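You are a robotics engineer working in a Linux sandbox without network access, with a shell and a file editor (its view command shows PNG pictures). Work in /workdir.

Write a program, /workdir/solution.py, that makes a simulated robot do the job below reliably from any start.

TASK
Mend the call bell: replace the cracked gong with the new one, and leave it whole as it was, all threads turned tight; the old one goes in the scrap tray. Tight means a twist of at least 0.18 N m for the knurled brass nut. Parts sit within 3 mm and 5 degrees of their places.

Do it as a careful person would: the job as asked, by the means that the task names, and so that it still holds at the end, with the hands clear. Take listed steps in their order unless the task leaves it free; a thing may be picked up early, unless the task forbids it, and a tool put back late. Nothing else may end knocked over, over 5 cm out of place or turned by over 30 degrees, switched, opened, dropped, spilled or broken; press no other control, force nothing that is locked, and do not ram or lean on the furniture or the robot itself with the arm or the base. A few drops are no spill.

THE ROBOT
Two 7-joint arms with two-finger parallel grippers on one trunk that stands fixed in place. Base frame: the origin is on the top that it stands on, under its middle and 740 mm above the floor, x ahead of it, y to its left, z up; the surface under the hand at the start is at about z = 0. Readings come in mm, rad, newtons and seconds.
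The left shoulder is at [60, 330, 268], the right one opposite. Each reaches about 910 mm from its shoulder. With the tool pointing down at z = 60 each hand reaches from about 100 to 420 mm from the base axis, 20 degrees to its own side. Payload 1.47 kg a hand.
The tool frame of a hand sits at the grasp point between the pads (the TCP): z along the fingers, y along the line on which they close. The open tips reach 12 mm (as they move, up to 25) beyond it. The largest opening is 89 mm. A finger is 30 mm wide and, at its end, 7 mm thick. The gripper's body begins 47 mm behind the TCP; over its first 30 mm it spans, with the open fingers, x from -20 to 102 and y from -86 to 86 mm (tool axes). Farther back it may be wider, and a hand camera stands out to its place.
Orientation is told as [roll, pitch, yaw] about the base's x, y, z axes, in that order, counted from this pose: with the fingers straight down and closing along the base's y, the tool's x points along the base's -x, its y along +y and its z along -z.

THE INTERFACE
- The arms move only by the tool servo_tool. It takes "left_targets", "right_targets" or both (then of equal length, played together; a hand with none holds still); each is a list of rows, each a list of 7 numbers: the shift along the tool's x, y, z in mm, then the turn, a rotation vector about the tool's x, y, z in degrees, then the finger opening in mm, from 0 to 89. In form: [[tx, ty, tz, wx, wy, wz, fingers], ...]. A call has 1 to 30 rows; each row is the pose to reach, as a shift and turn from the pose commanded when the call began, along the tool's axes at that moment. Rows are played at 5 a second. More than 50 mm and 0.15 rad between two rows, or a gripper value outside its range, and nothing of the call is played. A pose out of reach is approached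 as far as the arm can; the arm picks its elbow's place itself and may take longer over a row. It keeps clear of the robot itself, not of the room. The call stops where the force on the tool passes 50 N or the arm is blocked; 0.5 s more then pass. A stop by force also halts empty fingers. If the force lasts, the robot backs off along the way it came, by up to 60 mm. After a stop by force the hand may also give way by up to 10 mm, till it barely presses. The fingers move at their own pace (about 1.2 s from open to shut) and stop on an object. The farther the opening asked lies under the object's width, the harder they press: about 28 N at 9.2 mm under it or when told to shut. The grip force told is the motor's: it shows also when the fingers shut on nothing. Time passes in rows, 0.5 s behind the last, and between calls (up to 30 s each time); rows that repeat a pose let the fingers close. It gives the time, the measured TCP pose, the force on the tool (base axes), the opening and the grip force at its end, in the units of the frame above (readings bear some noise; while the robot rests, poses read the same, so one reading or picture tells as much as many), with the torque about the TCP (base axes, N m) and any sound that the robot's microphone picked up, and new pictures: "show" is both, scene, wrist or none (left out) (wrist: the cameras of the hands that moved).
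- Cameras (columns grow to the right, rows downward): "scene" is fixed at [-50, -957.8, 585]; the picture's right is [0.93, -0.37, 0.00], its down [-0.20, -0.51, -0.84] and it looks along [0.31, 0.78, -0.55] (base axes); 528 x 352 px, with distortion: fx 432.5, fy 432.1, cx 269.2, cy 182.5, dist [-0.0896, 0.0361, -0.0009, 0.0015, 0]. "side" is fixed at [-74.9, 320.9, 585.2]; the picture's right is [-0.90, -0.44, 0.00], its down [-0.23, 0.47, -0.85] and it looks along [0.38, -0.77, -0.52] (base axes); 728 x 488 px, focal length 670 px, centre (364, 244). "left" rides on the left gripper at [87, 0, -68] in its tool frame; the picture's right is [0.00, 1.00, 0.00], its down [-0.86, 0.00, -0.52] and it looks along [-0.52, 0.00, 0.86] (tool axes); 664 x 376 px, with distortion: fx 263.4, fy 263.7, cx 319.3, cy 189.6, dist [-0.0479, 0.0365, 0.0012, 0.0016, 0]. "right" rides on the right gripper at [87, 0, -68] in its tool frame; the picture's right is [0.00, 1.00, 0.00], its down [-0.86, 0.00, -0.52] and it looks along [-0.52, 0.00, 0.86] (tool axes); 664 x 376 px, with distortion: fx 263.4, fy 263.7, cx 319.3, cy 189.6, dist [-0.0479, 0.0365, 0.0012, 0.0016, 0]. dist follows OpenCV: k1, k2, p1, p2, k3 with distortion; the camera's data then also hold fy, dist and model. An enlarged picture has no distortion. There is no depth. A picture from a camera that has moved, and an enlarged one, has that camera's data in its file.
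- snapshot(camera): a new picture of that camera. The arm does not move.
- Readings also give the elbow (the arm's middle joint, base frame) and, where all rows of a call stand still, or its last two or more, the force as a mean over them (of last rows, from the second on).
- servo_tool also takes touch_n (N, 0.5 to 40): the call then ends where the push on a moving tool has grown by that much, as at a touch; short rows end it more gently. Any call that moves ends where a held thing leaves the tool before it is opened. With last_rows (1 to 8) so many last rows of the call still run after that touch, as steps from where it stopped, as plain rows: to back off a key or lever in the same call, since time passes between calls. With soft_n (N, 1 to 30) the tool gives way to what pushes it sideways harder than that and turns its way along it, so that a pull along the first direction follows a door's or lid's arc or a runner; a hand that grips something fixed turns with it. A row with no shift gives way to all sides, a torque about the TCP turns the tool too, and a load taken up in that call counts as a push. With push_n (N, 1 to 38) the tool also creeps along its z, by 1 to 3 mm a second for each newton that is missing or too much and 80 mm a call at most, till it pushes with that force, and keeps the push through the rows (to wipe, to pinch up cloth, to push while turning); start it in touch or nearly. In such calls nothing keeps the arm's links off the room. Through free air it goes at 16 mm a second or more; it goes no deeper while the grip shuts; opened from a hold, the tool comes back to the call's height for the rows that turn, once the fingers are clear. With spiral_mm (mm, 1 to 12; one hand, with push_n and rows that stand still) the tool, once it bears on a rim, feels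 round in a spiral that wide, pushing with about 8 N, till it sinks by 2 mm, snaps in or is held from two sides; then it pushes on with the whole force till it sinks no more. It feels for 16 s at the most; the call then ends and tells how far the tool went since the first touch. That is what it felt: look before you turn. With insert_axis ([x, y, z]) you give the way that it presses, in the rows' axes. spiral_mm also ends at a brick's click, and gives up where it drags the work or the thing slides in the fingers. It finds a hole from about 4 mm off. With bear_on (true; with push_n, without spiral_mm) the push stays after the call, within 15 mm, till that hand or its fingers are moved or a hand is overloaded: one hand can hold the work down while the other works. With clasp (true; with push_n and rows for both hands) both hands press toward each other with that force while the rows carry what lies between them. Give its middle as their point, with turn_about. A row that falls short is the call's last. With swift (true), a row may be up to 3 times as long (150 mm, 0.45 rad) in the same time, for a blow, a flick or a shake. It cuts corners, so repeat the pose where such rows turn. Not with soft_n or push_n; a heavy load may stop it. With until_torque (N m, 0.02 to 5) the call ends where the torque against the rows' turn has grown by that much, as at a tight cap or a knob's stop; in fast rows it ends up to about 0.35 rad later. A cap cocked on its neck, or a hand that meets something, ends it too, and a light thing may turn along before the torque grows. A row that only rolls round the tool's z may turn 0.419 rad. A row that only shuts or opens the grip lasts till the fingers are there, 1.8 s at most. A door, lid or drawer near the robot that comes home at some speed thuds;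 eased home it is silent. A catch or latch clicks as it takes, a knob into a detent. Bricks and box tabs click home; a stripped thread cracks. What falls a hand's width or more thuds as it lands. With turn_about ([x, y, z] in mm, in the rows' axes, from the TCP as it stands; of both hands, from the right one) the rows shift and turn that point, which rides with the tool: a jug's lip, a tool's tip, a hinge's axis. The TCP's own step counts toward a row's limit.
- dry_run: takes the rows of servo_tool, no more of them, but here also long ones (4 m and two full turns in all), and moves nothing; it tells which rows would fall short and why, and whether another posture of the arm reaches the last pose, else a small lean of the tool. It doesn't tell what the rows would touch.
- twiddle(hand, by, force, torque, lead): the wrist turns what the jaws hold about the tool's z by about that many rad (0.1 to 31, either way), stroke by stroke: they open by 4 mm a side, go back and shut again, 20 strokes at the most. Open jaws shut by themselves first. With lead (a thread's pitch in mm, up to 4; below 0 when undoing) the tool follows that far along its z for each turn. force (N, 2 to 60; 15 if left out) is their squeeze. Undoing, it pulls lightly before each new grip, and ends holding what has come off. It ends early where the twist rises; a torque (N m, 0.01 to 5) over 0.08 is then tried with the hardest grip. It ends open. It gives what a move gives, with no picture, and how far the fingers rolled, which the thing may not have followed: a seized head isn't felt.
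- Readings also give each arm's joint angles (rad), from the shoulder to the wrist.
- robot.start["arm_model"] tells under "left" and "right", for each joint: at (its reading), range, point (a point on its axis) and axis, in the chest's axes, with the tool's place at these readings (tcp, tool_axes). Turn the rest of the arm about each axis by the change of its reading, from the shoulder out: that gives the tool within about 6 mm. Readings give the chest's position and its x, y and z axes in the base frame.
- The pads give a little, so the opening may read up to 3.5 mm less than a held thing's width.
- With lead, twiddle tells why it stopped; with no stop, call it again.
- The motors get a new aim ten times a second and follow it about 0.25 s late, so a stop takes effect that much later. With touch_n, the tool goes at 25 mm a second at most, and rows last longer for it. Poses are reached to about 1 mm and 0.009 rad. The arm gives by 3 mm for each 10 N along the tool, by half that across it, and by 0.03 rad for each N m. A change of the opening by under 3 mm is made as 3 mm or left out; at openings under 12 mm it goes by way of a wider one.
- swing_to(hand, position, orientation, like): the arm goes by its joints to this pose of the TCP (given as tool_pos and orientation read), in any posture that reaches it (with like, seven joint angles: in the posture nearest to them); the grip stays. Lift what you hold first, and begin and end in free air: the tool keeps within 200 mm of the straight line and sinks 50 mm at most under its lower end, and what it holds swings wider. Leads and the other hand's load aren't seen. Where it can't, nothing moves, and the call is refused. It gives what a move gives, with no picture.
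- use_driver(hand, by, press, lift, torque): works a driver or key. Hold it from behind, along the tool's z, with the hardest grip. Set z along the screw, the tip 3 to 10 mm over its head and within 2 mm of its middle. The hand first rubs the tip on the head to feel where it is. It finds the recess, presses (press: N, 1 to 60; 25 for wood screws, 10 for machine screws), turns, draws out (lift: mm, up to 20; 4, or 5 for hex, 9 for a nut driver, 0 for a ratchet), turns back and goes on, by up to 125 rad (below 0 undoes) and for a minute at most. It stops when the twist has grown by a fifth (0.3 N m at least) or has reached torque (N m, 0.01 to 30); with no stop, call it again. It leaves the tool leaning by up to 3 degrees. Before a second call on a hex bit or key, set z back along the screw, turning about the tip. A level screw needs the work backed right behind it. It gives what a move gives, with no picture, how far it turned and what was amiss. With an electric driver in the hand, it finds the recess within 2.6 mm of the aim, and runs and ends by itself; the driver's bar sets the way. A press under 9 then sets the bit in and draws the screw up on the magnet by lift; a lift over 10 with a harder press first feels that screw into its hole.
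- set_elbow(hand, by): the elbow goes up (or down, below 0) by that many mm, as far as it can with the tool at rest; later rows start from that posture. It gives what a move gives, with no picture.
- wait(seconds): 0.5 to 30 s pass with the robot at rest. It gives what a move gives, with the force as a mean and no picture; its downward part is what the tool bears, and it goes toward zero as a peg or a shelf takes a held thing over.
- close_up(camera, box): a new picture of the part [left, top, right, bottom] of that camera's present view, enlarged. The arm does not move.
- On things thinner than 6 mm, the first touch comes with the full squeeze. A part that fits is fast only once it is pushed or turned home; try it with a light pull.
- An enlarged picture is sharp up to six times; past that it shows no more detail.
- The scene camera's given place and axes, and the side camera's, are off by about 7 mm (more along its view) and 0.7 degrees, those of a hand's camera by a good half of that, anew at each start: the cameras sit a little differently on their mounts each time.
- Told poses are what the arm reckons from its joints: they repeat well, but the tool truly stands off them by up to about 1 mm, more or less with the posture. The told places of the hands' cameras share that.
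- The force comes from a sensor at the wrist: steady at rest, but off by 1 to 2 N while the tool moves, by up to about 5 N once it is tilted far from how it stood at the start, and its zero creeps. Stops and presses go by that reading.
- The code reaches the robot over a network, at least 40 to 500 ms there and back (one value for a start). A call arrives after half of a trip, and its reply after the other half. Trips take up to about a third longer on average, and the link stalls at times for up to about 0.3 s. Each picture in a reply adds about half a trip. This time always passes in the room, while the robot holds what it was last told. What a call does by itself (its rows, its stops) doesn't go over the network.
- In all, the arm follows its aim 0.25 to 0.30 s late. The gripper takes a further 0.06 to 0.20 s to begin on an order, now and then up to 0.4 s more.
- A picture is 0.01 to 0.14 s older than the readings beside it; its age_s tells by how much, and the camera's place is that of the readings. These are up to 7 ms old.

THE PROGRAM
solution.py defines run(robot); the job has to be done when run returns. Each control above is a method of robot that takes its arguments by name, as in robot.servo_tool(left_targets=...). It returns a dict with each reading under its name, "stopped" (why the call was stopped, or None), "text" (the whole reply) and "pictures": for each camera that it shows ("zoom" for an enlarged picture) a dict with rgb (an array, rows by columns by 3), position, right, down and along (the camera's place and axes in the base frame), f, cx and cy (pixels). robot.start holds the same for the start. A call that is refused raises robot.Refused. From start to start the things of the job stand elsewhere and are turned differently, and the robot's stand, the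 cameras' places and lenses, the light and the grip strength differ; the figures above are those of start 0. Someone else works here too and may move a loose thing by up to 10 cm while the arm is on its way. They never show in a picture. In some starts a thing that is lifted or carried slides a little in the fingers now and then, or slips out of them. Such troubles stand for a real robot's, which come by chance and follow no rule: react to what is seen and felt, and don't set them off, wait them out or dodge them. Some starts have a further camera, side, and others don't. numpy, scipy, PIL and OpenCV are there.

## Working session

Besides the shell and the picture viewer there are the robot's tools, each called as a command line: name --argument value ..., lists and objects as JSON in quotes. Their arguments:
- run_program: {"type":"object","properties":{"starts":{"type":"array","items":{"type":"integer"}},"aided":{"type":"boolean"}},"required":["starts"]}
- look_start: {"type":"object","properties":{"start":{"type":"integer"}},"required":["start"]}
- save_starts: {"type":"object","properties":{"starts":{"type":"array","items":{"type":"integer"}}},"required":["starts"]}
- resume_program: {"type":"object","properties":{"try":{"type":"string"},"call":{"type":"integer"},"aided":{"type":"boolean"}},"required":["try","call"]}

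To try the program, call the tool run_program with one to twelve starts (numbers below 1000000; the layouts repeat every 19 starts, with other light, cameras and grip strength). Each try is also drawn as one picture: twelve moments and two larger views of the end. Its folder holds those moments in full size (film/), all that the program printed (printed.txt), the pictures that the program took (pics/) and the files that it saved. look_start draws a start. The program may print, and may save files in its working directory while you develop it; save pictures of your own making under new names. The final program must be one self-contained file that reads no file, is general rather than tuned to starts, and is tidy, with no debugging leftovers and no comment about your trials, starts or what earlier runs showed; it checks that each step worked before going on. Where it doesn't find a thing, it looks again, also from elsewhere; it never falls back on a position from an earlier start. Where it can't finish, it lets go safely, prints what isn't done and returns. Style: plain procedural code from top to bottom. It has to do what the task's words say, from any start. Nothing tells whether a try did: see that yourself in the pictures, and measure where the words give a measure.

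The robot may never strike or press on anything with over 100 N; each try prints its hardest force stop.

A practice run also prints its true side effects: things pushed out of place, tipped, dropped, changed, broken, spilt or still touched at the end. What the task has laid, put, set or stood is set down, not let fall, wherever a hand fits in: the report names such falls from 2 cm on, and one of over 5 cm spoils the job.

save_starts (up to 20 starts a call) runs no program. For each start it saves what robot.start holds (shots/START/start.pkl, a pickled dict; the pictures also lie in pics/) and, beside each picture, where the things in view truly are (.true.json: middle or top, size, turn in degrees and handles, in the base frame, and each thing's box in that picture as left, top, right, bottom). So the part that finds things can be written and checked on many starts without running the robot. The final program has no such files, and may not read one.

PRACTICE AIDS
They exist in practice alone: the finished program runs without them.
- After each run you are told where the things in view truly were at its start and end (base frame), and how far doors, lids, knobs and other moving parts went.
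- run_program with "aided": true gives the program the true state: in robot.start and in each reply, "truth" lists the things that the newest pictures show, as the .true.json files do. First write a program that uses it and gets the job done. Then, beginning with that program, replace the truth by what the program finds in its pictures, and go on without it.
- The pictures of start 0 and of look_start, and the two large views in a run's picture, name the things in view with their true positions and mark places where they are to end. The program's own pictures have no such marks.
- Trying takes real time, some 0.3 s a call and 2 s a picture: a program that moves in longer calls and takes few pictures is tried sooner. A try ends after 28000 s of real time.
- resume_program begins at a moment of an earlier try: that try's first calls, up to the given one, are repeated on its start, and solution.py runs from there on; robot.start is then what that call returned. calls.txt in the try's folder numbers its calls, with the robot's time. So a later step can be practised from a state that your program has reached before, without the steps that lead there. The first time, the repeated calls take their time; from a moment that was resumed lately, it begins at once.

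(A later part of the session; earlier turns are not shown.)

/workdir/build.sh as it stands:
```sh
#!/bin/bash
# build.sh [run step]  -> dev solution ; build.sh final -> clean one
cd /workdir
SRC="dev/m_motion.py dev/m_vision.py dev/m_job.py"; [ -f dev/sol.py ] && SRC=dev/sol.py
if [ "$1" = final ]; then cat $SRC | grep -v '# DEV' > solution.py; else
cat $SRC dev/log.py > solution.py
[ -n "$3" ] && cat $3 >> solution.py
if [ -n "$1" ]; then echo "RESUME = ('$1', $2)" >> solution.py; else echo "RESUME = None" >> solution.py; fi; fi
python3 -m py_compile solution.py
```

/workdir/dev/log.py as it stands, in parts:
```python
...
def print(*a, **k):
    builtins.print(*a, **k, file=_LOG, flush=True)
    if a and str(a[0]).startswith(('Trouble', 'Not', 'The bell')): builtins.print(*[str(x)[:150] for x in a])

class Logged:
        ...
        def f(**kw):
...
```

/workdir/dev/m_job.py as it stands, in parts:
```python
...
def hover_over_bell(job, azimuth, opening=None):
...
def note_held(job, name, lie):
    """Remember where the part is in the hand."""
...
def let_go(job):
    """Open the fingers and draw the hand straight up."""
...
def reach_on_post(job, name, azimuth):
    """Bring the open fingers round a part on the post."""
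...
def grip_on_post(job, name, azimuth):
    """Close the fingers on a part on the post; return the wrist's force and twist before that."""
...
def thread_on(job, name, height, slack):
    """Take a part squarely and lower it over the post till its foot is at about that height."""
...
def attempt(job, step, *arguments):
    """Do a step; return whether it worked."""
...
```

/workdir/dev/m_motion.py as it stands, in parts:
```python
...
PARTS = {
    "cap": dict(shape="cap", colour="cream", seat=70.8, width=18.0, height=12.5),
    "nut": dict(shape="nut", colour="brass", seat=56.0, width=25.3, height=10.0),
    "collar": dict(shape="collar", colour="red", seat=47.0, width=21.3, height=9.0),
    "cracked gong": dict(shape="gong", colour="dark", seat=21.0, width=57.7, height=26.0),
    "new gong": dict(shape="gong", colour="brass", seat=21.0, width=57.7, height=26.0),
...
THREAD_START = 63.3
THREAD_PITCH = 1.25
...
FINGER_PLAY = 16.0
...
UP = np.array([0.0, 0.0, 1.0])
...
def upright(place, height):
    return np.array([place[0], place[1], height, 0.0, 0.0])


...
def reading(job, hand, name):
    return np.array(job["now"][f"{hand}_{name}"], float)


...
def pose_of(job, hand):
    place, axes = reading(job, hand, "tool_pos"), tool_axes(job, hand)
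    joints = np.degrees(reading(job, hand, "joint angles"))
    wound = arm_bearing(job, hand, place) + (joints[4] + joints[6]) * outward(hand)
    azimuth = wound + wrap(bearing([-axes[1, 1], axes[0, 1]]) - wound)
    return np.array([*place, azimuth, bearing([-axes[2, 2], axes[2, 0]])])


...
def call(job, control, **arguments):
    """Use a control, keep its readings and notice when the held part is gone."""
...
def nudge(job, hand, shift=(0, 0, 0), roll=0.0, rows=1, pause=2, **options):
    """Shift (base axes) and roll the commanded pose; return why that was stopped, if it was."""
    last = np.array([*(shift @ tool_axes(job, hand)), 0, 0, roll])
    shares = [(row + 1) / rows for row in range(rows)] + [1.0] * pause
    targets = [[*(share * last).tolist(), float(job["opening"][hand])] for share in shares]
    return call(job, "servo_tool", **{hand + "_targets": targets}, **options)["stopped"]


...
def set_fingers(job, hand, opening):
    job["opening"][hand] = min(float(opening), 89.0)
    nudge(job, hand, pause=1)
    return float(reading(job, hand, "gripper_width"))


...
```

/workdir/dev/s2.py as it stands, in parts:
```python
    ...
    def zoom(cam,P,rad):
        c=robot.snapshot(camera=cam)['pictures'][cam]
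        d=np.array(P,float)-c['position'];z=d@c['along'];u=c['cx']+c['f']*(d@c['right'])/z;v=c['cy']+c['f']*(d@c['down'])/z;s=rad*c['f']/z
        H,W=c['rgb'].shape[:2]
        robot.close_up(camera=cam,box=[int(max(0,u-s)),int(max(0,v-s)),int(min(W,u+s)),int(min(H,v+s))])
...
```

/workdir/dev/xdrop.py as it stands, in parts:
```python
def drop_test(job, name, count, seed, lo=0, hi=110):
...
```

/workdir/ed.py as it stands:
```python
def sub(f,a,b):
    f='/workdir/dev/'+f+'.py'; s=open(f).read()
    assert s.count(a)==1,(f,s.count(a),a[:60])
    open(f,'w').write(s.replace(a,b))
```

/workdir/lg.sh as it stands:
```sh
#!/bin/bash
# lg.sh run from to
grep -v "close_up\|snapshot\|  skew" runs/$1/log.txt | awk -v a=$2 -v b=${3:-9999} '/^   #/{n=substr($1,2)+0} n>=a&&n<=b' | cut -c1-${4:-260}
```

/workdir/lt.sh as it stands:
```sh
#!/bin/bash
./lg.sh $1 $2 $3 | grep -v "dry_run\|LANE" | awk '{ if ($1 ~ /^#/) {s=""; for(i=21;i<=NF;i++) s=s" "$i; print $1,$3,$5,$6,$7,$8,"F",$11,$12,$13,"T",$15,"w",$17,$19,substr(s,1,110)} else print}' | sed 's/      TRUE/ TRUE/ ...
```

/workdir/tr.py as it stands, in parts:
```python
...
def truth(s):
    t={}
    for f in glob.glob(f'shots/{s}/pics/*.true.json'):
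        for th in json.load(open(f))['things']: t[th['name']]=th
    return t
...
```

resume_program --try "049_start114" --call 219 --aided true

```text
start 114: the program ran to its end; ended at 835 s after 155 calls; force stops 0; side effects: none; picture: runs/051_start114/film.png
truly, at the start (base frame, mm): gong middle [199.0, -174.0, 13.0], turned -5.0 degrees; red collar middle [270.0, -280.0, 51.0], turned -90.0 degrees; knurled brass nut middle [270.0, -280.0, 61.0], turned -90.0 degrees; cream plunger cap middle [270.0, -280.0, 77.0], turned -90.0 degrees; cracked gong middle [270.0, -280.0, 34.0], turned -90.0 degrees; scrap top [303.0, -460.0, 4.0], turned -60.0 degrees; call bell leaflet middle [512.0, -314.0, 133.0], turned -86.0 degrees; scrap tray middle [303.0, -460.0, 15.0], turned -60.0 degrees; brown cover frame middle [300.0, 95.0, 5.0], turned -3.0 degrees; black bell base middle [270.0, -280.0, 40.0], turned -90.0 degrees; green fuse carrier middle [390.0, 250.0, 11.0], turned -91.0 degrees
truly, at the end (base frame, mm): gong middle [273.0, -288.0, 34.0], turned -101.0 degrees; red collar middle [273.0, -288.0, 52.0], turned 152.0 degrees; knurled brass nut middle [229.0, -179.0, 5.0], turned -60.0 degrees; cream plunger cap middle [371.0, -361.0, 7.0], turned -126.0 degrees; cracked gong middle [305.0, -461.0, 17.0], turned -91.0 degrees; scrap top [303.0, -460.0, 4.0], turned -60.0 degrees; black bell base middle [274.0, -287.0, 40.0], turned 132.0 degrees; call bell leaflet middle [512.0, -314.0, 133.0], turned -86.0 degrees; brown cover frame middle [300.0, 95.0, 5.0], turned -3.0 degrees; scrap tray middle [303.0, -460.0, 15.0], turned -60.0 degrees; brown fan knob middle [195.0, 225.0, 7.0], turned -92.0 degrees; red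 lens middle [310.0, 225.0, 6.0], turned -90.0 degrees; green fuse carrier middle [390.0, 250.0, 11.0], turned -91.0 degrees
before ([270.0, -282.0, 40.0], -91.0, 0) ([270.0, -282.0, 68.0], -86.0, 0) 239
after ([271.0, -283.0, 40.0], -177.0, 0) ([228.0, -175.0, 5.0], -133.0, 0) 257
before ([271.0, -282.0, 40.0], -177.0, 0) ([271.0, -282.0, 68.0], -164.0, 0) 277
after ([272.0, -284.0, 40.0], 19.0, 0) ([229.0, -175.0, 5.0], 142.0, 0) 296
before ([272.0, -283.0, 40.0], 19.0, 0) ([272.0, -283.0, 68.0], 110.0, 0) 318
after ([272.0, -285.0, 40.0], 80.0, 0) ([231.0, -175.0, 5.0], 46.0, 0) 337
before ([273.0, -286.0, 40.0], 80.0, 0) ([273.0, -286.0, 68.0], 14.0, 0) 355
after ([274.0, -287.0, 40.0], 132.0, 0) ([229.0, -179.0, 5.0], -60.0, 0) 374
```

```bash
cd /workdir && grep LANDED runs/051_start114/log.txt; grep -A1 " tw " runs/051_start114/log.txt | cut -c1-230;  ./lt.sh 051_start114 235 250 | cut -c1-170
```

```text
LANDED nut [-0.28 -0.05  0.2 ]
LANDED nut [0.19 0.11 0.  ]
LANDED nut [0.12 0.48 0.2 ]
LANDED nut [ 0.2  -0.22  0.  ]
   #246 tw r t548 269.9 -281.8 91.5 -106.4 -0.4 F 0.5 -0.2 -0.3 Tz 0.01 w 38.2 g 0 | fingers rolled: -0.244 / strokes: 1
      TRUE gong [270, -282, 34] y48 t0; red collar [270, -283, 52] y-59 t0; nut [269, -282, 68] y-72 t0; base [269, -282, 40] y-80 t0
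   #247 tw r t567 271.0 -282.3 97.6 203.4 -0.2 F 0.1 -0.3 -0.8 Tz 0.0 w 24.8 g 28 | fingers rolled: -5.428 / strokes: 3 / stopped: it has come off its thread and is still held
      TRUE gong [271, -283, 34] y-50 t0; red collar [271, -283, 52] y-157 t0; nut [270, -283, 75] y-123 t0; base [271, -283, 40] y-177 t0
--
   #285 tw r t632 271.3 -281.6 91.1 -105.9 0.0 F 0.4 -0.3 -0.2 Tz 0.0 w 38.9 g 0 | fingers rolled: -0.244 / strokes: 1
      TRUE gong [270, -284, 34] y-37 t0; red collar [270, -284, 52] y-144 t0; nut [270, -283, 68] y-152 t0; base [270, -283, 40] y-164 t0
   #286 tw r t651 273.6 -283.0 96.5 204.2 0.4 F 0.6 -0.2 -0.7 Tz 0.0 w 25.9 g 28 | fingers rolled: -5.428 / strokes: 3 / stopped: it has come off its thread and is still held
      TRUE gong [272, -283, 34] y146 t0; red collar [272, -283, 52] y39 t0; nut [272, -284, 74] y154 t0; base [272, -284, 40] y19 t0
--
   #326 tw r t719 272.7 -283.2 91.5 -106.6 -0.4 F 0.1 -0.5 -0.1 Tz 0.01 w 39.2 g 0 | fingers rolled: -0.244 / strokes: 1
      TRUE gong [272, -283, 34] y147 t0; nut [272, -283, 68] y111 t0; base [272, -283, 40] y20 t0
   #327 tw r t738 273.0 -285.1 97.6 203.4 0.0 F 0.0 -0.4 -0.6 Tz 0.01 w 24.8 g 28 | fingers rolled: -5.428 / strokes: 3 / stopped: it has come off its thread and is still held
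      TRUE gong [272, -286, 34] y-154 t0; red collar [272, -285, 52] y99 t0; nut [272, -285, 75] y57 t0; base [272, -285, 40] y80 t0
--
   #363 tw r t802 272.9 -284.4 91.1 -105.9 0.2 F 0.4 -0.3 -0.3 Tz 0.0 w 38.9 g 0 | fingers rolled: -0.244 / strokes: 2
      TRUE gong [271, -286, 34] y-142 t0; red collar [271, -286, 52] y111 t0; nut [272, -286, 68] y25 t0; base [272, -286, 40] y91 t0
   #364 tw r t821 275.7 -286.6 97.4 204.2 0.0 F 0.5 -0.2 -0.9 Tz 0.0 w 24.8 g 28 | fingers rolled: -5.428 / strokes: 3 / stopped: it has come off its thread and is still held
      TRUE gong [273, -288, 34] y-101 t0; red collar [273, -288, 52] y152 t0; nut [274, -288, 75] y-48 t1; base [274, -287, 40] y132 t0
#235 r 269.5 -281.2 110.3 -60.4 F 0.1 -0.4 -0.5 T -0.01 w 25.6 28 
 TRUE nut [270, -282, 88] y-86 t0
#236 r 269.5 -281.3 91.2 -60.4 F -0.1 -0.1 0.2 T 0.0 w 25.6 28  stopped in row 11 (right hand): touch
 TRUE nut [270, -282, 68] y-86 t0
LANDED nut [-0.28 -0.05  0.2 ]
#237 r 269.5 -281.3 91.2 -60.4 F 0.0 -0.1 -0.3 T 0.0 w 38.9 0 
#238 r 270.0 -281.7 130.4 -60.4 F 0.1 -0.3 -0.3 T 0.0 w 38.9 0 
#240 r 269.8 -281.1 129.6 -118.8 F 0.2 -0.3 -0.3 T -0.01 w 41.8 0 
BELL [ 270.1  -281.93] 0.85 -0.03
POST nut [-0.14  0.08  7.51] 0.82 0.05
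#243 r 270.4 -282.4 129.6 -118.8 F 0.1 -0.5 -0.5 T 0.0 w 41.8 0 
#244 r 270.0 -281.7 91.5 -119.3 F 0.5 -0.3 -0.3 T 0.01 w 41.8 0 
BELL [ 270.03 -281.99] 0.72 -0.13
#246 r 269.9 -281.8 91.5 -106.4 F 0.5 -0.2 -0.3 T 0.01 w 38.2 0  fingers rolled: -0.244 / strokes: 1
 TRUE gong [270, -282, 34] y48 t0; collar [270, -283, 52] y-59 t0; nut [269, -282, 68] y-72 t0; base [269, -282, 40] y-80 t0
#247 r 271.0 -282.3 97.6 203.4 F 0.1 -0.3 -0.8 T 0.0 w 24.8 28  fingers rolled: -5.428 / strokes: 3 / stopped: it has come off its thread and is still held
 TRUE gong [271, -283, 34] y-50 t0; collar [271, -283, 52] y-157 t0; nut [270, -283, 75] y-123 t0; base [271, -283, 40] y-177 t0
#248 r 270.9 -282.3 97.5 203.4 F 0.0 -0.4 -0.8 T 0.0 w 24.8 28 
HELD {'name': 'nut', 'middle': array([ 0.04597301, -0.        , 22.9855443 ]), 'square': np.True_, 'tilt': 0.0}
#249 r 270.6 -282.5 112.0 203.4 F 0.0 -0.5 -0.9 T 0.0 w 24.8 28 
 TRUE nut [270, -283, 89] y-123 t0
CHOSE 12.4 [ 228.8 -174.6   28.   192.6    0. ] 28.1
```

```bash
cd /workdir && python3 - <<'E'
from ed import sub
sub('m_job','''    # A nut that only rests on the thread's end would take the base along in a long first stroke.
    stopped, turn = None, -31 if screwed_on else -0.25
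    while not stopped and pose_of(job, hand)[2] - under_tcp < THREAD_START + 5:
        stopped = call(job, "twiddle", hand=hand, by=turn, force=25, lead=-THREAD_PITCH)["stopped"]
        turn = -31
''','''    stopped = None
    while not stopped and pose_of(job, hand)[2] - under_tcp < THREAD_START + 5:
        stopped = call(job, "twiddle", hand=hand, by=-31, force=25, lead=-THREAD_PITCH)["stopped"]
''')
sub('m_job','''    screwed_on = job["post"]["nut"] < THREAD_START - 2
    if screwed_on:
''','''    if job["post"]["nut"] < THREAD_START - 2:
''')
sub('m_job','''        hover_over_bell(job, job["azimuth"], opening)
    reach_on_post(job, "nut", job["azimuth"])
''','''        hover_over_bell(job, job["azimuth"], opening)
    elif take_resting_nut(job):
        return
    reach_on_post(job, "nut", job["azimuth"])
''')
sub('m_job','''def unscrew_nut(job):
''','''def take_resting_nut(job):
    """Take the nut off the thread's end; let go, and return False, if the bell hangs on it."""
    hand = job["worker"]
    idle, _ = grip_on_post(job, "nut", job["azimuth"])
    nudge(job, hand, 4 * UP, rows=4)
    print("WEIGHT", idle[2] - reading(job, hand, "force")[2])  # DEV
    if idle[2] - reading(job, hand, "force")[2] < 1.5:
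        note_held(job, "nut", upright(job["bell"], job["post"]["nut"] + 4))
        return True
    nudge(job, hand, -4 * UP, rows=4)
    set_fingers(job, hand, PARTS["nut"]["width"] + FINGER_PLAY)
    return False


def unscrew_nut(job):
''')
E
cat > dev/x4.py <<'E'
def experiment(job, index):
    for i in range(4):
        thread_on(job, "nut", THREAD_START, 1.3)
        if i % 2:
            set_fingers(job, job['worker'], 41)
            call(job, "twiddle", hand=job['worker'], by=[0, 2, 0, 6][i], force=25, lead=THREAD_PITCH, torque=0.08)
        let_go(job)
        job['robot'].snapshot(camera=job['worker'])
        builtins.print('before', job['robot'].truth['black bell base'], job['robot'].truth['knurled brass nut'], job['robot'].n)
        attempt(job, put_aside, "nut")
        job['robot'].snapshot(camera='scene')
        builtins.print('after', job['robot'].truth['black bell base'], job['robot'].truth['knurled brass nut'], job['robot'].n)
    raise SystemExit
E
./build.sh runs/049_start114 9 dev/x4.py
```

```text
(no output)
```

resume_program --try "049_start114" --call 219 --aided true

```text
start 114: the program ran to its end; ended at 831 s after 186 calls; force stops 0; side effects: none; picture: runs/052_start114/film.png
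truly, at the start (base frame, mm): gong middle [199.0, -174.0, 13.0], turned -5.0 degrees; red collar middle [270.0, -280.0, 51.0], turned -90.0 degrees; knurled brass nut middle [270.0, -280.0, 61.0], turned -90.0 degrees; cream plunger cap middle [270.0, -280.0, 77.0], turned -90.0 degrees; cracked gong middle [270.0, -280.0, 34.0], turned -90.0 degrees; scrap top [303.0, -460.0, 4.0], turned -60.0 degrees; call bell leaflet middle [512.0, -314.0, 133.0], turned -86.0 degrees; scrap tray middle [303.0, -460.0, 15.0], turned -60.0 degrees; brown cover frame middle [300.0, 95.0, 5.0], turned -3.0 degrees; black bell base middle [270.0, -280.0, 40.0], turned -90.0 degrees; green fuse carrier middle [390.0, 250.0, 11.0], turned -91.0 degrees
truly, at the end (base frame, mm): gong middle [267.0, -285.0, 34.0], turned 38.0 degrees; red collar middle [266.0, -286.0, 52.0], turned -69.0 degrees; knurled brass nut middle [246.0, -172.0, 5.0], turned -121.0 degrees; cream plunger cap middle [371.0, -361.0, 7.0], turned -126.0 degrees; cracked gong middle [305.0, -461.0, 17.0], turned -91.0 degrees; scrap top [303.0, -460.0, 4.0], turned -60.0 degrees; black bell base middle [266.0, -285.0, 40.0], turned -90.0 degrees; call bell leaflet middle [512.0, -314.0, 133.0], turned -86.0 degrees; brown cover frame middle [300.0, 95.0, 5.0], turned -3.0 degrees; scrap tray middle [303.0, -460.0, 15.0], turned -60.0 degrees; brown fan knob middle [195.0, 225.0, 7.0], turned -92.0 degrees; red lens middle [310.0, 225.0, 6.0], turned -90.0 degrees; green fuse carrier middle [390.0, 250.0, 11.0], turned -91.0 degrees
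before ([269.0, -282.0, 40.0], -91.0, 0) ([269.0, -282.0, 68.0], -86.0, 0) 243
after ([269.0, -283.0, 40.0], -91.0, 0) ([268.0, -182.0, 5.0], -81.0, 0) 263
before ([268.0, -284.0, 40.0], -91.0, 0) ([268.0, -284.0, 68.0], 164.0, 0) 287
after ([268.0, -284.0, 40.0], -90.0, 0) ([247.0, -172.0, 5.0], 115.0, 0) 315
before ([268.0, -284.0, 40.0], -90.0, 0) ([268.0, -284.0, 68.0], 83.0, 0) 335
after ([268.0, -285.0, 40.0], -90.0, 0) ([267.0, -184.0, 5.0], 87.0, 0) 353
before ([267.0, -285.0, 40.0], -91.0, 0) ([267.0, -285.0, 67.0], 109.0, 0) 376
after ([266.0, -285.0, 40.0], -90.0, 0) ([246.0, -172.0, 5.0], -121.0, 0) 405
```

```bash
cd /workdir; grep "LANDED\|WEIGHT\|Trouble" runs/052_start114/log.txt;  ./lt.sh 052_start114 232 243 | cut -c1-170
```

```text
LANDED nut [ 0.22 -0.27  2.8 ]
LANDED nut [-0.3  -0.23  0.2 ]
WEIGHT 0.3
LANDED nut [-0.3  -0.36  1.8 ]
LANDED nut [0.07 0.28 0.  ]
WEIGHT 8.5
LANDED nut [ 0.31  0.2  -0.2 ]
WEIGHT 0.7
LANDED nut [-0.38 -0.1   0.1 ]
WEIGHT 8.9
#232 r 270.2 -280.9 118.6 -60.0 F 0.2 -0.1 -0.7 T -0.01 w 25.6 27 
 TRUE nut [270, -281, 95] y-85 t1
BELL [ 269.98 -281.58] 0.85 -0.09
INHAND nut [ 0.04 -0.07 -0.  ] 0.9 -0.11
#235 r 270.4 -282.0 111.5 -59.9 F 0.1 -0.3 -0.6 T -0.01 w 25.6 28 
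 TRUE nut [270, -282, 89] y-85 t0
#236 r 270.2 -282.0 94.1 -60.0 F 0.4 -0.6 -0.7 T 0.0 w 25.6 28  stopped in row 11 (right hand): touch
 TRUE nut [270, -282, 71] y-86 t0
LANDED nut [ 0.22 -0.27  2.8 ]
#237 r 270.1 -282.0 96.9 -60.0 F 0.1 -0.3 -0.7 T -0.01 w 25.6 28 
 TRUE nut [270, -282, 74] y-86 t0
BELL [ 269.9  -281.63] 0.64 -0.15
#239 r 270.1 -282.0 96.9 -60.0 F 0.1 -0.3 -0.8 T -0.01 w 25.6 28 
#240 r 269.6 -282.0 91.5 -59.9 F 1.7 -0.2 -2.9 T 0.03 w 25.6 26  stopped in row 5 (right hand): touch
 TRUE collar [270, -283, 52] y-71 t0; nut [269, -282, 68] y-86 t0; base [269, -282, 40] y-91 t0
LANDED nut [-0.3  -0.23  0.2 ]
#241 r 269.9 -281.9 91.6 -59.9 F 0.4 -0.4 -0.2 T 0.01 w 38.9 0 
#242 r 269.7 -282.3 130.1 -60.0 F 0.2 -0.4 -0.3 T 0.0 w 38.9 0 
```

```bash
cd /workdir; python3 - <<'E'
from ed import sub
sub('m_job','''reading(job, hand, "force")[2] < 1.5:''','''reading(job, hand, "force")[2] < 3:''')
E
cp dev/xdrop.py dev/x5.py; cat >> dev/x5.py <<'E'
def experiment(job, index):
    if index != 9: return False
    for k in range(5):
        drop_test(job, 'nut', 1, 40 + k, 30, 50)
        if job['robot'].truth['knurled brass nut'][2] > 170: break
    return False
E
./build.sh runs/049_start114 9 dev/x5.py
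```

```text
(no output)
```

resume_program --try "049_start114" --call 219 --aided true

```text
start 114: the program ran to its end; ended at 2160 s after 971 calls; force stops 0; side effects: none; picture: runs/053_start114/film.png
truly, at the start (base frame, mm): gong middle [199.0, -174.0, 13.0], turned -5.0 degrees; red collar middle [270.0, -280.0, 51.0], turned -90.0 degrees; knurled brass nut middle [270.0, -280.0, 61.0], turned -90.0 degrees; cream plunger cap middle [270.0, -280.0, 77.0], turned -90.0 degrees; cracked gong middle [270.0, -280.0, 34.0], turned -90.0 degrees; scrap top [303.0, -460.0, 4.0], turned -60.0 degrees; call bell leaflet middle [512.0, -314.0, 133.0], turned -86.0 degrees; scrap tray middle [303.0, -460.0, 15.0], turned -60.0 degrees; brown cover frame middle [300.0, 95.0, 5.0], turned -3.0 degrees; black bell base middle [270.0, -280.0, 40.0], turned -90.0 degrees; green fuse carrier middle [390.0, 250.0, 11.0], turned -91.0 degrees
truly, at the end (base frame, mm): gong middle [271.0, -288.0, 34.0], turned 33.0 degrees; red collar middle [270.0, -288.0, 52.0], turned -15.0 degrees; knurled brass nut middle [271.0, -287.0, 61.0], turned -150.0 degrees; cream plunger cap middle [371.0, -361.0, 7.0], turned -126.0 degrees; cracked gong middle [305.0, -461.0, 17.0], turned -91.0 degrees; scrap top [303.0, -460.0, 4.0], turned -60.0 degrees; black bell base middle [271.0, -288.0, 40.0], turned -92.0 degrees; call bell leaflet middle [512.0, -314.0, 133.0], turned -86.0 degrees; brown fan knob middle [195.0, 225.0, 7.0], turned -92.0 degrees; brown cover frame middle [300.0, 95.0, 5.0], turned -3.0 degrees; red lens middle [310.0, 225.0, 6.0], turned -90.0 degrees; scrap tray middle [303.0, -460.0, 15.0], turned -60.0 degrees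; green fuse carrier middle [390.0, 250.0, 11.0], turned -91.0 degrees
drop 0 nut d 45 z 110 lay [128.0, -130.0, 5.0] tilt 180 -> OK calls 233-264 tilt now 180
Trouble: the nut is not tight.
Trouble: the nut is not tight.
Trouble: the nut is not tight.
Trouble: the nut is not tight.
Trouble: the nut is not tight.
Trouble: the nut is not tight.
Not done: tighten the nut; press on the cap.
```

```bash
cd /workdir; ./lt.sh 053_start114 276 345 | cut -c1-190 | head -120; grep TWIST runs/053_start114/log.txt | tr '\n' ' '
```

```text
#278 r 269.8 -282.1 111.9 -120.3 F 0.3 -0.4 -0.5 T 0.01 w 25.6 28 
 TRUE nut [269, -283, 89] y-130 t179
#279 r 270.2 -281.1 110.8 -120.3 F 0.2 -0.4 -0.3 T 0.01 w 25.6 27 
 TRUE nut [270, -282, 88] y-130 t180
#280 r 270.8 -281.3 93.8 -120.3 F -0.1 -0.2 -0.3 T 0.01 w 25.6 28  stopped in row 11 (right hand): touch
 TRUE nut [270, -282, 71] y-130 t180
LANDED nut [0.54 0.11 2.5 ]
#281 r 270.7 -281.5 96.8 -120.3 F 0.0 -0.1 -0.4 T 0.01 w 25.6 28 
 TRUE nut [270, -282, 74] y-130 t180
BELL [ 270.04 -281.4 ] 0.69 -0.12
#283 r 269.9 -280.9 96.5 -120.3 F 0.1 -0.2 -0.5 T 0.01 w 25.6 28 
 TRUE nut [269, -282, 74] y-130 t180
#284 r 269.9 -281.3 88.1 -120.3 F 0.1 -0.3 -0.6 T 0.0 w 25.6 28 
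 TRUE nut [269, -282, 65] y-130 t180
LANDED nut [ 0.01  0.1  -3.2 ]
#285 r 269.9 -281.3 88.1 -120.3 F 0.1 -0.2 -0.1 T 0.0 w 41.8 0 
 TRUE collar [270, -283, 52] y-71 t0; nut [269, -282, 61] y-127 t180
#286 r 269.7 -281.4 91.0 -120.3 F 0.2 -0.2 -0.2 T 0.0 w 41.8 0 
#287 r 270.6 -281.7 91.0 -120.3 F 0.4 -0.1 -0.2 T 0.0 w 41.8 0 
BELL [ 270.13 -281.41] 0.68 -0.09
#289 r 270.0 -280.7 91.3 -98.3 F 0.1 -0.4 0.1 T 0.01 w 13.0 0  fingers rolled: 15.324 / strokes: 7
 TRUE collar [270, -282, 52] y-26 t0; nut [270, -282, 61] y-82 t180; base [270, -282, 40] y-92 t0
#290 r 269.6 -281.3 91.1 -158.9 F 0.0 -0.2 2.0 T 0.01 w 13.0 0  fingers rolled: 16.755 / strokes: 6
 TRUE gong [270, -282, 34] y35 t0; collar [270, -282, 52] y-24 t0; nut [270, -283, 61] y-80 t180; base [269, -282, 40] y-93 t0
#291 r 269.4 -282.1 91.8 8.4 F 0.2 -0.5 -0.2 T 0.0 w 13.0 0  fingers rolled: 9.634 / strokes: 5
 TRUE gong [270, -282, 34] y34 t0; collar [270, -282, 52] y-18 t0; nut [270, -282, 61] y-74 t180
#292 r 269.6 -282.3 129.6 8.4 F 0.2 -0.4 -0.6 T 0.0 w 40.7 0 
#293 r 269.9 -281.5 130.5 8.4 F 0.3 -0.4 -0.5 T -0.01 w 40.7 0 
BELL [ 269.61 -282.06] 0.76 -0.05
POST nut [-0.03  0.18 -0.31] 0.83 0.01
STEP 10 tighten_nut after call 295
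#296 r 270.4 -281.3 129.7 -97.9 F 0.2 -0.4 -0.3 T 0.01 w 79.9 0 
BELL [ 269.87 -282.13] 0.88 -0.17
#298 r 260.5 -342.4 199.9 -98.3 F 0.2 -0.5 -0.2 T 0.01 w 79.9 0 
#299 l 276.3 -17.2 248.0 -58.0 F 0.1 -0.4 0.0 T 0.02 w 72.0 0 
#300 l 276.9 -17.0 248.8 -82.5 F 0.2 0.0 0.1 T -0.01 w 72.0 0 
#301 l 280.2 -210.3 121.4 -98.0 F -0.1 0.0 0.0 T 0.04 w 72.0 0 
BELL [ 270.21 -282.24] 0.61 -0.13
#303 l 278.0 -220.1 76.8 -98.1 F 0.2 0.2 0.0 T 0.01 w 65.9 0 
#304 l 275.6 -250.4 43.6 -98.1 F 0.4 0.2 -0.2 T -0.01 w 65.9 0 
#305 l 275.2 -250.3 34.7 -98.1 F 0.2 0.3 0.3 T -0.01 w 65.9 0  stopped in row 12 (left hand): touch
#306 l 275.4 -250.4 34.5 -98.2 F 0.0 1.6 3.8 T -0.06 w 66.2 1 
#307 l 275.2 -250.6 34.2 -98.2 F 0.0 1.5 7.8 T -0.06 w 66.2 2 
#308 l 274.9 -250.8 34.0 -98.5 F -0.7 3.4 11.5 T -0.1 w 67.3 3 
#309 l 274.9 -250.8 33.9 -98.5 F -0.9 3.1 12.8 T -0.11 w 67.3 3 
#310 l 274.9 -250.9 33.9 -98.5 F -0.9 3.1 12.9 T -0.11 w 67.3 3 
#311 l 274.9 -250.9 33.9 -98.4 F -0.8 3.1 12.9 T -0.13 w 67.3 3 
#312 l 274.8 -250.6 34.0 -98.4 F 0.1 0.7 11.6 T -0.06 w 67.0 1 
 TRUE base [270, -282, 40] y-93 t0
#313 r 269.4 -282.6 130.3 -98.3 F 0.3 -0.6 -0.3 T 0.01 w 40.7 0 
BELL [ 269.78 -282.22] 0.79 -0.15
#315 r 270.5 -281.6 130.2 -80.1 F 0.1 -0.3 -0.3 T 0.0 w 40.7 0 
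#316 r 269.7 -282.4 83.3 -80.2 F 0.1 -0.3 0.0 T 0.01 w 40.7 0 
BELL [ 269.88 -282.4 ] 0.53 -0.33
#318 r 269.8 -282.5 83.4 -80.2 F 0.0 -0.5 0.1 T 0.01 w 25.6 28 
 TRUE collar [269, -282, 52] y-18 t0; nut [269, -282, 61] y-74 t180
#319 r 269.7 -282.4 83.4 -82.9 F 0.0 -0.3 -0.2 T 0.01 w 25.6 28 
 TRUE collar [269, -282, 52] y-19 t0; nut [269, -282, 61] y-76 t180
#320 r 269.7 -282.4 83.4 -86.0 F 0.2 -0.3 -0.4 T 0.01 w 25.6 28 
 TRUE collar [269, -282, 52] y-21 t0; nut [269, -282, 61] y-80 t180
#321 r 269.6 -282.3 83.4 -88.9 F 0.2 -0.2 -0.1 T 0.01 w 25.6 28 
 TRUE collar [269, -282, 52] y-22 t0; nut [269, -282, 61] y-82 t180
#322 r 269.6 -282.3 83.4 -91.8 F 0.0 -0.5 -0.2 T 0.01 w 25.6 28 
 TRUE collar [269, -282, 52] y-24 t0; nut [269, -282, 61] y-85 t180
#323 r 269.6 -282.3 83.4 -95.0 F 0.2 -0.4 -0.4 T 0.01 w 25.6 28 
 TRUE collar [270, -282, 52] y-26 t0; nut [269, -282, 61] y-88 t180
#324 r 269.6 -282.2 83.4 -98.0 F 0.1 -0.5 -0.3 T 0.0 w 25.6 27 
 TRUE collar [270, -282, 52] y-28 t0; nut [269, -282, 61] y-91 t180
#325 r 269.5 -282.2 83.4 -101.0 F 0.2 -0.6 -0.2 T 0.0 w 25.2 28 
 TRUE collar [270, -282, 52] y-30 t0; nut [269, -282, 61] y-95 t180
#326 r 269.4 -282.2 83.4 -103.9 F 0.1 -0.4 -0.1 T 0.0 w 25.2 28 
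 TRUE collar [270, -282, 52] y-32 t0; nut [269, -282, 61] y-97 t180
#327 r 269.3 -282.2 83.4 -106.8 F 0.3 -0.4 0.1 T 0.0 w 25.2 28 
 TRUE collar [270, -282, 52] y-34 t0; nut [269, -282, 61] y-100 t180
#328 r 269.3 -282.2 83.4 -109.9 F 0.1 -0.4 -0.2 T 0.0 w 25.2 28 
 TRUE collar [270, -282, 52] y-35 t0; nut [269, -282, 61] y-103 t180
#329 r 269.2 -282.3 83.4 -112.9 F 0.0 -0.3 -0.2 T 0.01 w 25.2 28 
 TRUE collar [270, -282, 52] y-37 t0; nut [269, -282, 61] y-106 t180
#330 r 269.2 -282.3 83.4 -116.0 F 0.3 -0.3 -0.3 T 0.0 w 25.2 27 
 TRUE collar [270, -282, 52] y-39 t0; nut [269, -282, 61] y-110 t180
#331 r 269.2 -282.3 83.4 -116.0 F 0.2 -0.3 -0.2 T 0.01 w 41.0 0 
TWIST 0.0
#332 r 270.4 -282.7 83.9 -79.9 F 0.4 -0.3 -0.4 T 0.02 w 41.0 0 
#333 r 270.1 -282.5 83.9 -80.4 F 0.3 -0.4 -0.4 T 0.01 w 41.0 0 
BELL [ 269.63 -282.13] 0.5 -0.16
#335 r 269.0 -281.8 83.9 -79.9 F 0.4 -0.3 -0.5 T 0.01 w 41.0 0 
#336 r 269.9 -282.3 84.0 -79.9 F 0.2 -0.3 -0.4 T 0.01 w 41.0 0 
 TRUE base [270, -283, 40] y-93 t0
#337 r 270.0 -282.5 83.9 -79.9 F 0.4 -0.9 -0.3 T 0.01 w 25.2 28 
 TRUE nut [270, -282, 61] y-110 t180
#338 r 270.0 -282.5 83.9 -83.2 F 0.3 -0.5 -0.3 T 0.01 w 25.2 28 
 TRUE collar [270, -282, 52] y-41 t0; nut [270, -282, 61] y-113 t180
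#339 r 269.9 -282.5 83.9 -85.8 F 0.1 -0.5 -0.5 T 0.01 w 25.2 28 
 TRUE collar [270, -283, 52] y-42 t0; nut [270, -282, 61] y-116 t180
#340 r 269.9 -282.5 83.9 -89.0 F 0.2 -0.4 -0.3 T 0.02 w 25.2 28 
 TRUE collar [270, -283, 52] y-43 t0; nut [270, -282, 61] y-119 t180
#341 r 269.9 -282.5 83.9 -91.9 F 0.3 -0.2 -0.5 T 0.01 w 25.2 28 
 TRUE collar [270, -283, 52] y-44 t0; nut [270, -282, 61] y-122 t180
#342 r 269.8 -282.5 83.9 -95.1 F 0.3 -0.5 -0.4 T 0.02 w 25.2 28 
 TRUE collar [270, -283, 52] y-45 t0; nut [270, -282, 61] y-125 t180
#343 r 269.8 -282.4 83.9 -97.8 F 0.2 -0.3 -0.3 T 0.0 w 25.2 28 
 TRUE collar [270, -283, 52] y-47 t0; nut [270, -282, 61] y-128 t180
#344 r 269.7 -282.4 83.9 -101.1 F -0.1 -0.2 -0.5 T 0.01 w 25.2 28 
 TRUE collar [270, -283, 52] y-49 t0; nut [270, -282, 61] y-131 t180
#345 r 269.7 -282.5 83.9 -103.9 F 0.2 -0.6 -0.4 T 0.01 w 25.2 28 
 TRUE collar [270, -283, 52] y-50 t0; nut [270, -282, 61] y-134 t180
TWIST 0.0 TWIST 0.01 TWIST 0.01 TWIST 0.01 TWIST 0.01 TWIST 0.01 TWIST 0.0 TWIST 0.0 TWIST 0.01 TWIST 0.01 TWIST 0.0 TWIST 0.02 TWIST 0.01 TWIST 0.01 TWIST 0.01 TWIST 0.01 TWIST 0.01 TWIST 0.0 TWIST 0.01 TWIST 0.02 TWIST 0.02 TWIST 0.0 TWIST 0.0 TWIST 0.01 TWIST 0.01 TWIST 0.01 TWIST 0.01 TWIST 0.0 TWIST 0.0 TWIST 0.01 TWIST 0.01 TWIST 0.0 TWIST 0.01 TWIST 0.02 TWIST 0.01 TWIST 0.0 TWIST 0.0 TWIST 0.0 TWIST 0.01 TWIST 0.0 TWIST 0.01 TWIST 0.01 
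```

```bash
cd /workdir; grep -n -B1 "SEEN nut" runs/053_start114/log.txt | grep close_up | cut -c1-40 | tr '\n' ' '; grep -n -B1 "SEEN collar" runs/048_start85/log.txt | grep close_up | cut -c1-40 | head -8| tr '\n' ' '; ls runs/053_start114/pics | grep png | head -30 | tr '\n' ' '; echo; ls runs/048_start85/pics | grep png | head -20 | tr '\n' ' '
```

```text
8-   #223 close_up {'camera': 'right', ' 12-   #226 close_up {'camera': 'right',  15-   #228 close_up {'camera': 'right',  47-   #250 close_up {'camera': 'right',  51-   #253 close_up {'camera': 'right',  54-   #255 close_up {'camera': 'right',  71-   #264 close_up {'camera': 'right',  76-   #267 close_up {'camera': 'right',  80-   #270 close_up {'camera': 'right',  83-   #272 close_up {'camera': 'right',  8-   #181 close_up {'camera': 'right', ' 12-   #184 close_up {'camera': 'right',  15-   #186 close_up {'camera': 'right',  47-   #208 close_up {'camera': 'right',  51-   #211 close_up {'camera': 'right',  60-   #216 close_up {'camera': 'right',  64-   #219 close_up {'camera': 'right',  73-   #224 close_up {'camera': 'right',  1001_zoom.png 1019_zoom.png 1037_zoom.png 1054_zoom.png 1071_zoom.png 1093_scene.png 1094_right.png 1097_zoom.png 1102_zoom.png 1113_zoom.png 1116_zoom.png 1133_zoom.png 1150_zoom.png 1169_zoom.png 1187_zoom.png 1204_zoom.png 1221_zoom.png 1246_scene.png 1247_right.png 256_zoom.png 260_zoom.png 263_zoom.png 265_zoom.png 272_right.png 275_right.png 277_right.png 279_right.png 281_zoom.png 283_zoom.png 285_zoom.png 
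211_zoom.png 215_zoom.png 218_zoom.png 220_zoom.png 228_right.png 230_right.png 232_right.png 234_right.png 236_zoom.png 238_zoom.png 241_zoom.png 244_zoom.png 247_zoom.png 252_zoom.png 256_zoom.png 261_zoom.png 264_zoom.png 270_zoom.png 274_zoom.png 277_scene.png 
```

```bash
cd /workdir && ls runs/053_start114/pics | grep png | grep '^[23][0-9][0-9]_' | head -20 | tr '\n' ' '; python3 - <<'E'
import cv2,numpy as np,glob,os
def L(p): return cv2.resize(cv2.imread(p),(600,600),interpolation=cv2.INTER_CUBIC)
z=sorted([f for f in glob.glob('runs/053_start114/pics/*zoom.png')],key=lambda f:int(os.path.basename(f).split('_')[0]))
ims=[L(z[2]),L(z[8]),L('runs/048_start85/pics/218_zoom.png'),L('runs/048_start85/pics/247_zoom.png')]
cv2.imwrite('/tmp/f.png',np.vstack([np.hstack(ims[:2]),np.hstack(ims[2:])]))
E
```

```text
256_zoom.png 260_zoom.png 263_zoom.png 265_zoom.png 272_right.png 275_right.png 277_right.png 279_right.png 281_zoom.png 283_zoom.png 285_zoom.png 289_zoom.png 292_zoom.png 294_zoom.png 303_zoom.png 306_zoom.png 310_zoom.png 312_zoom.png 316_zoom.png 317_zoom.png 
```

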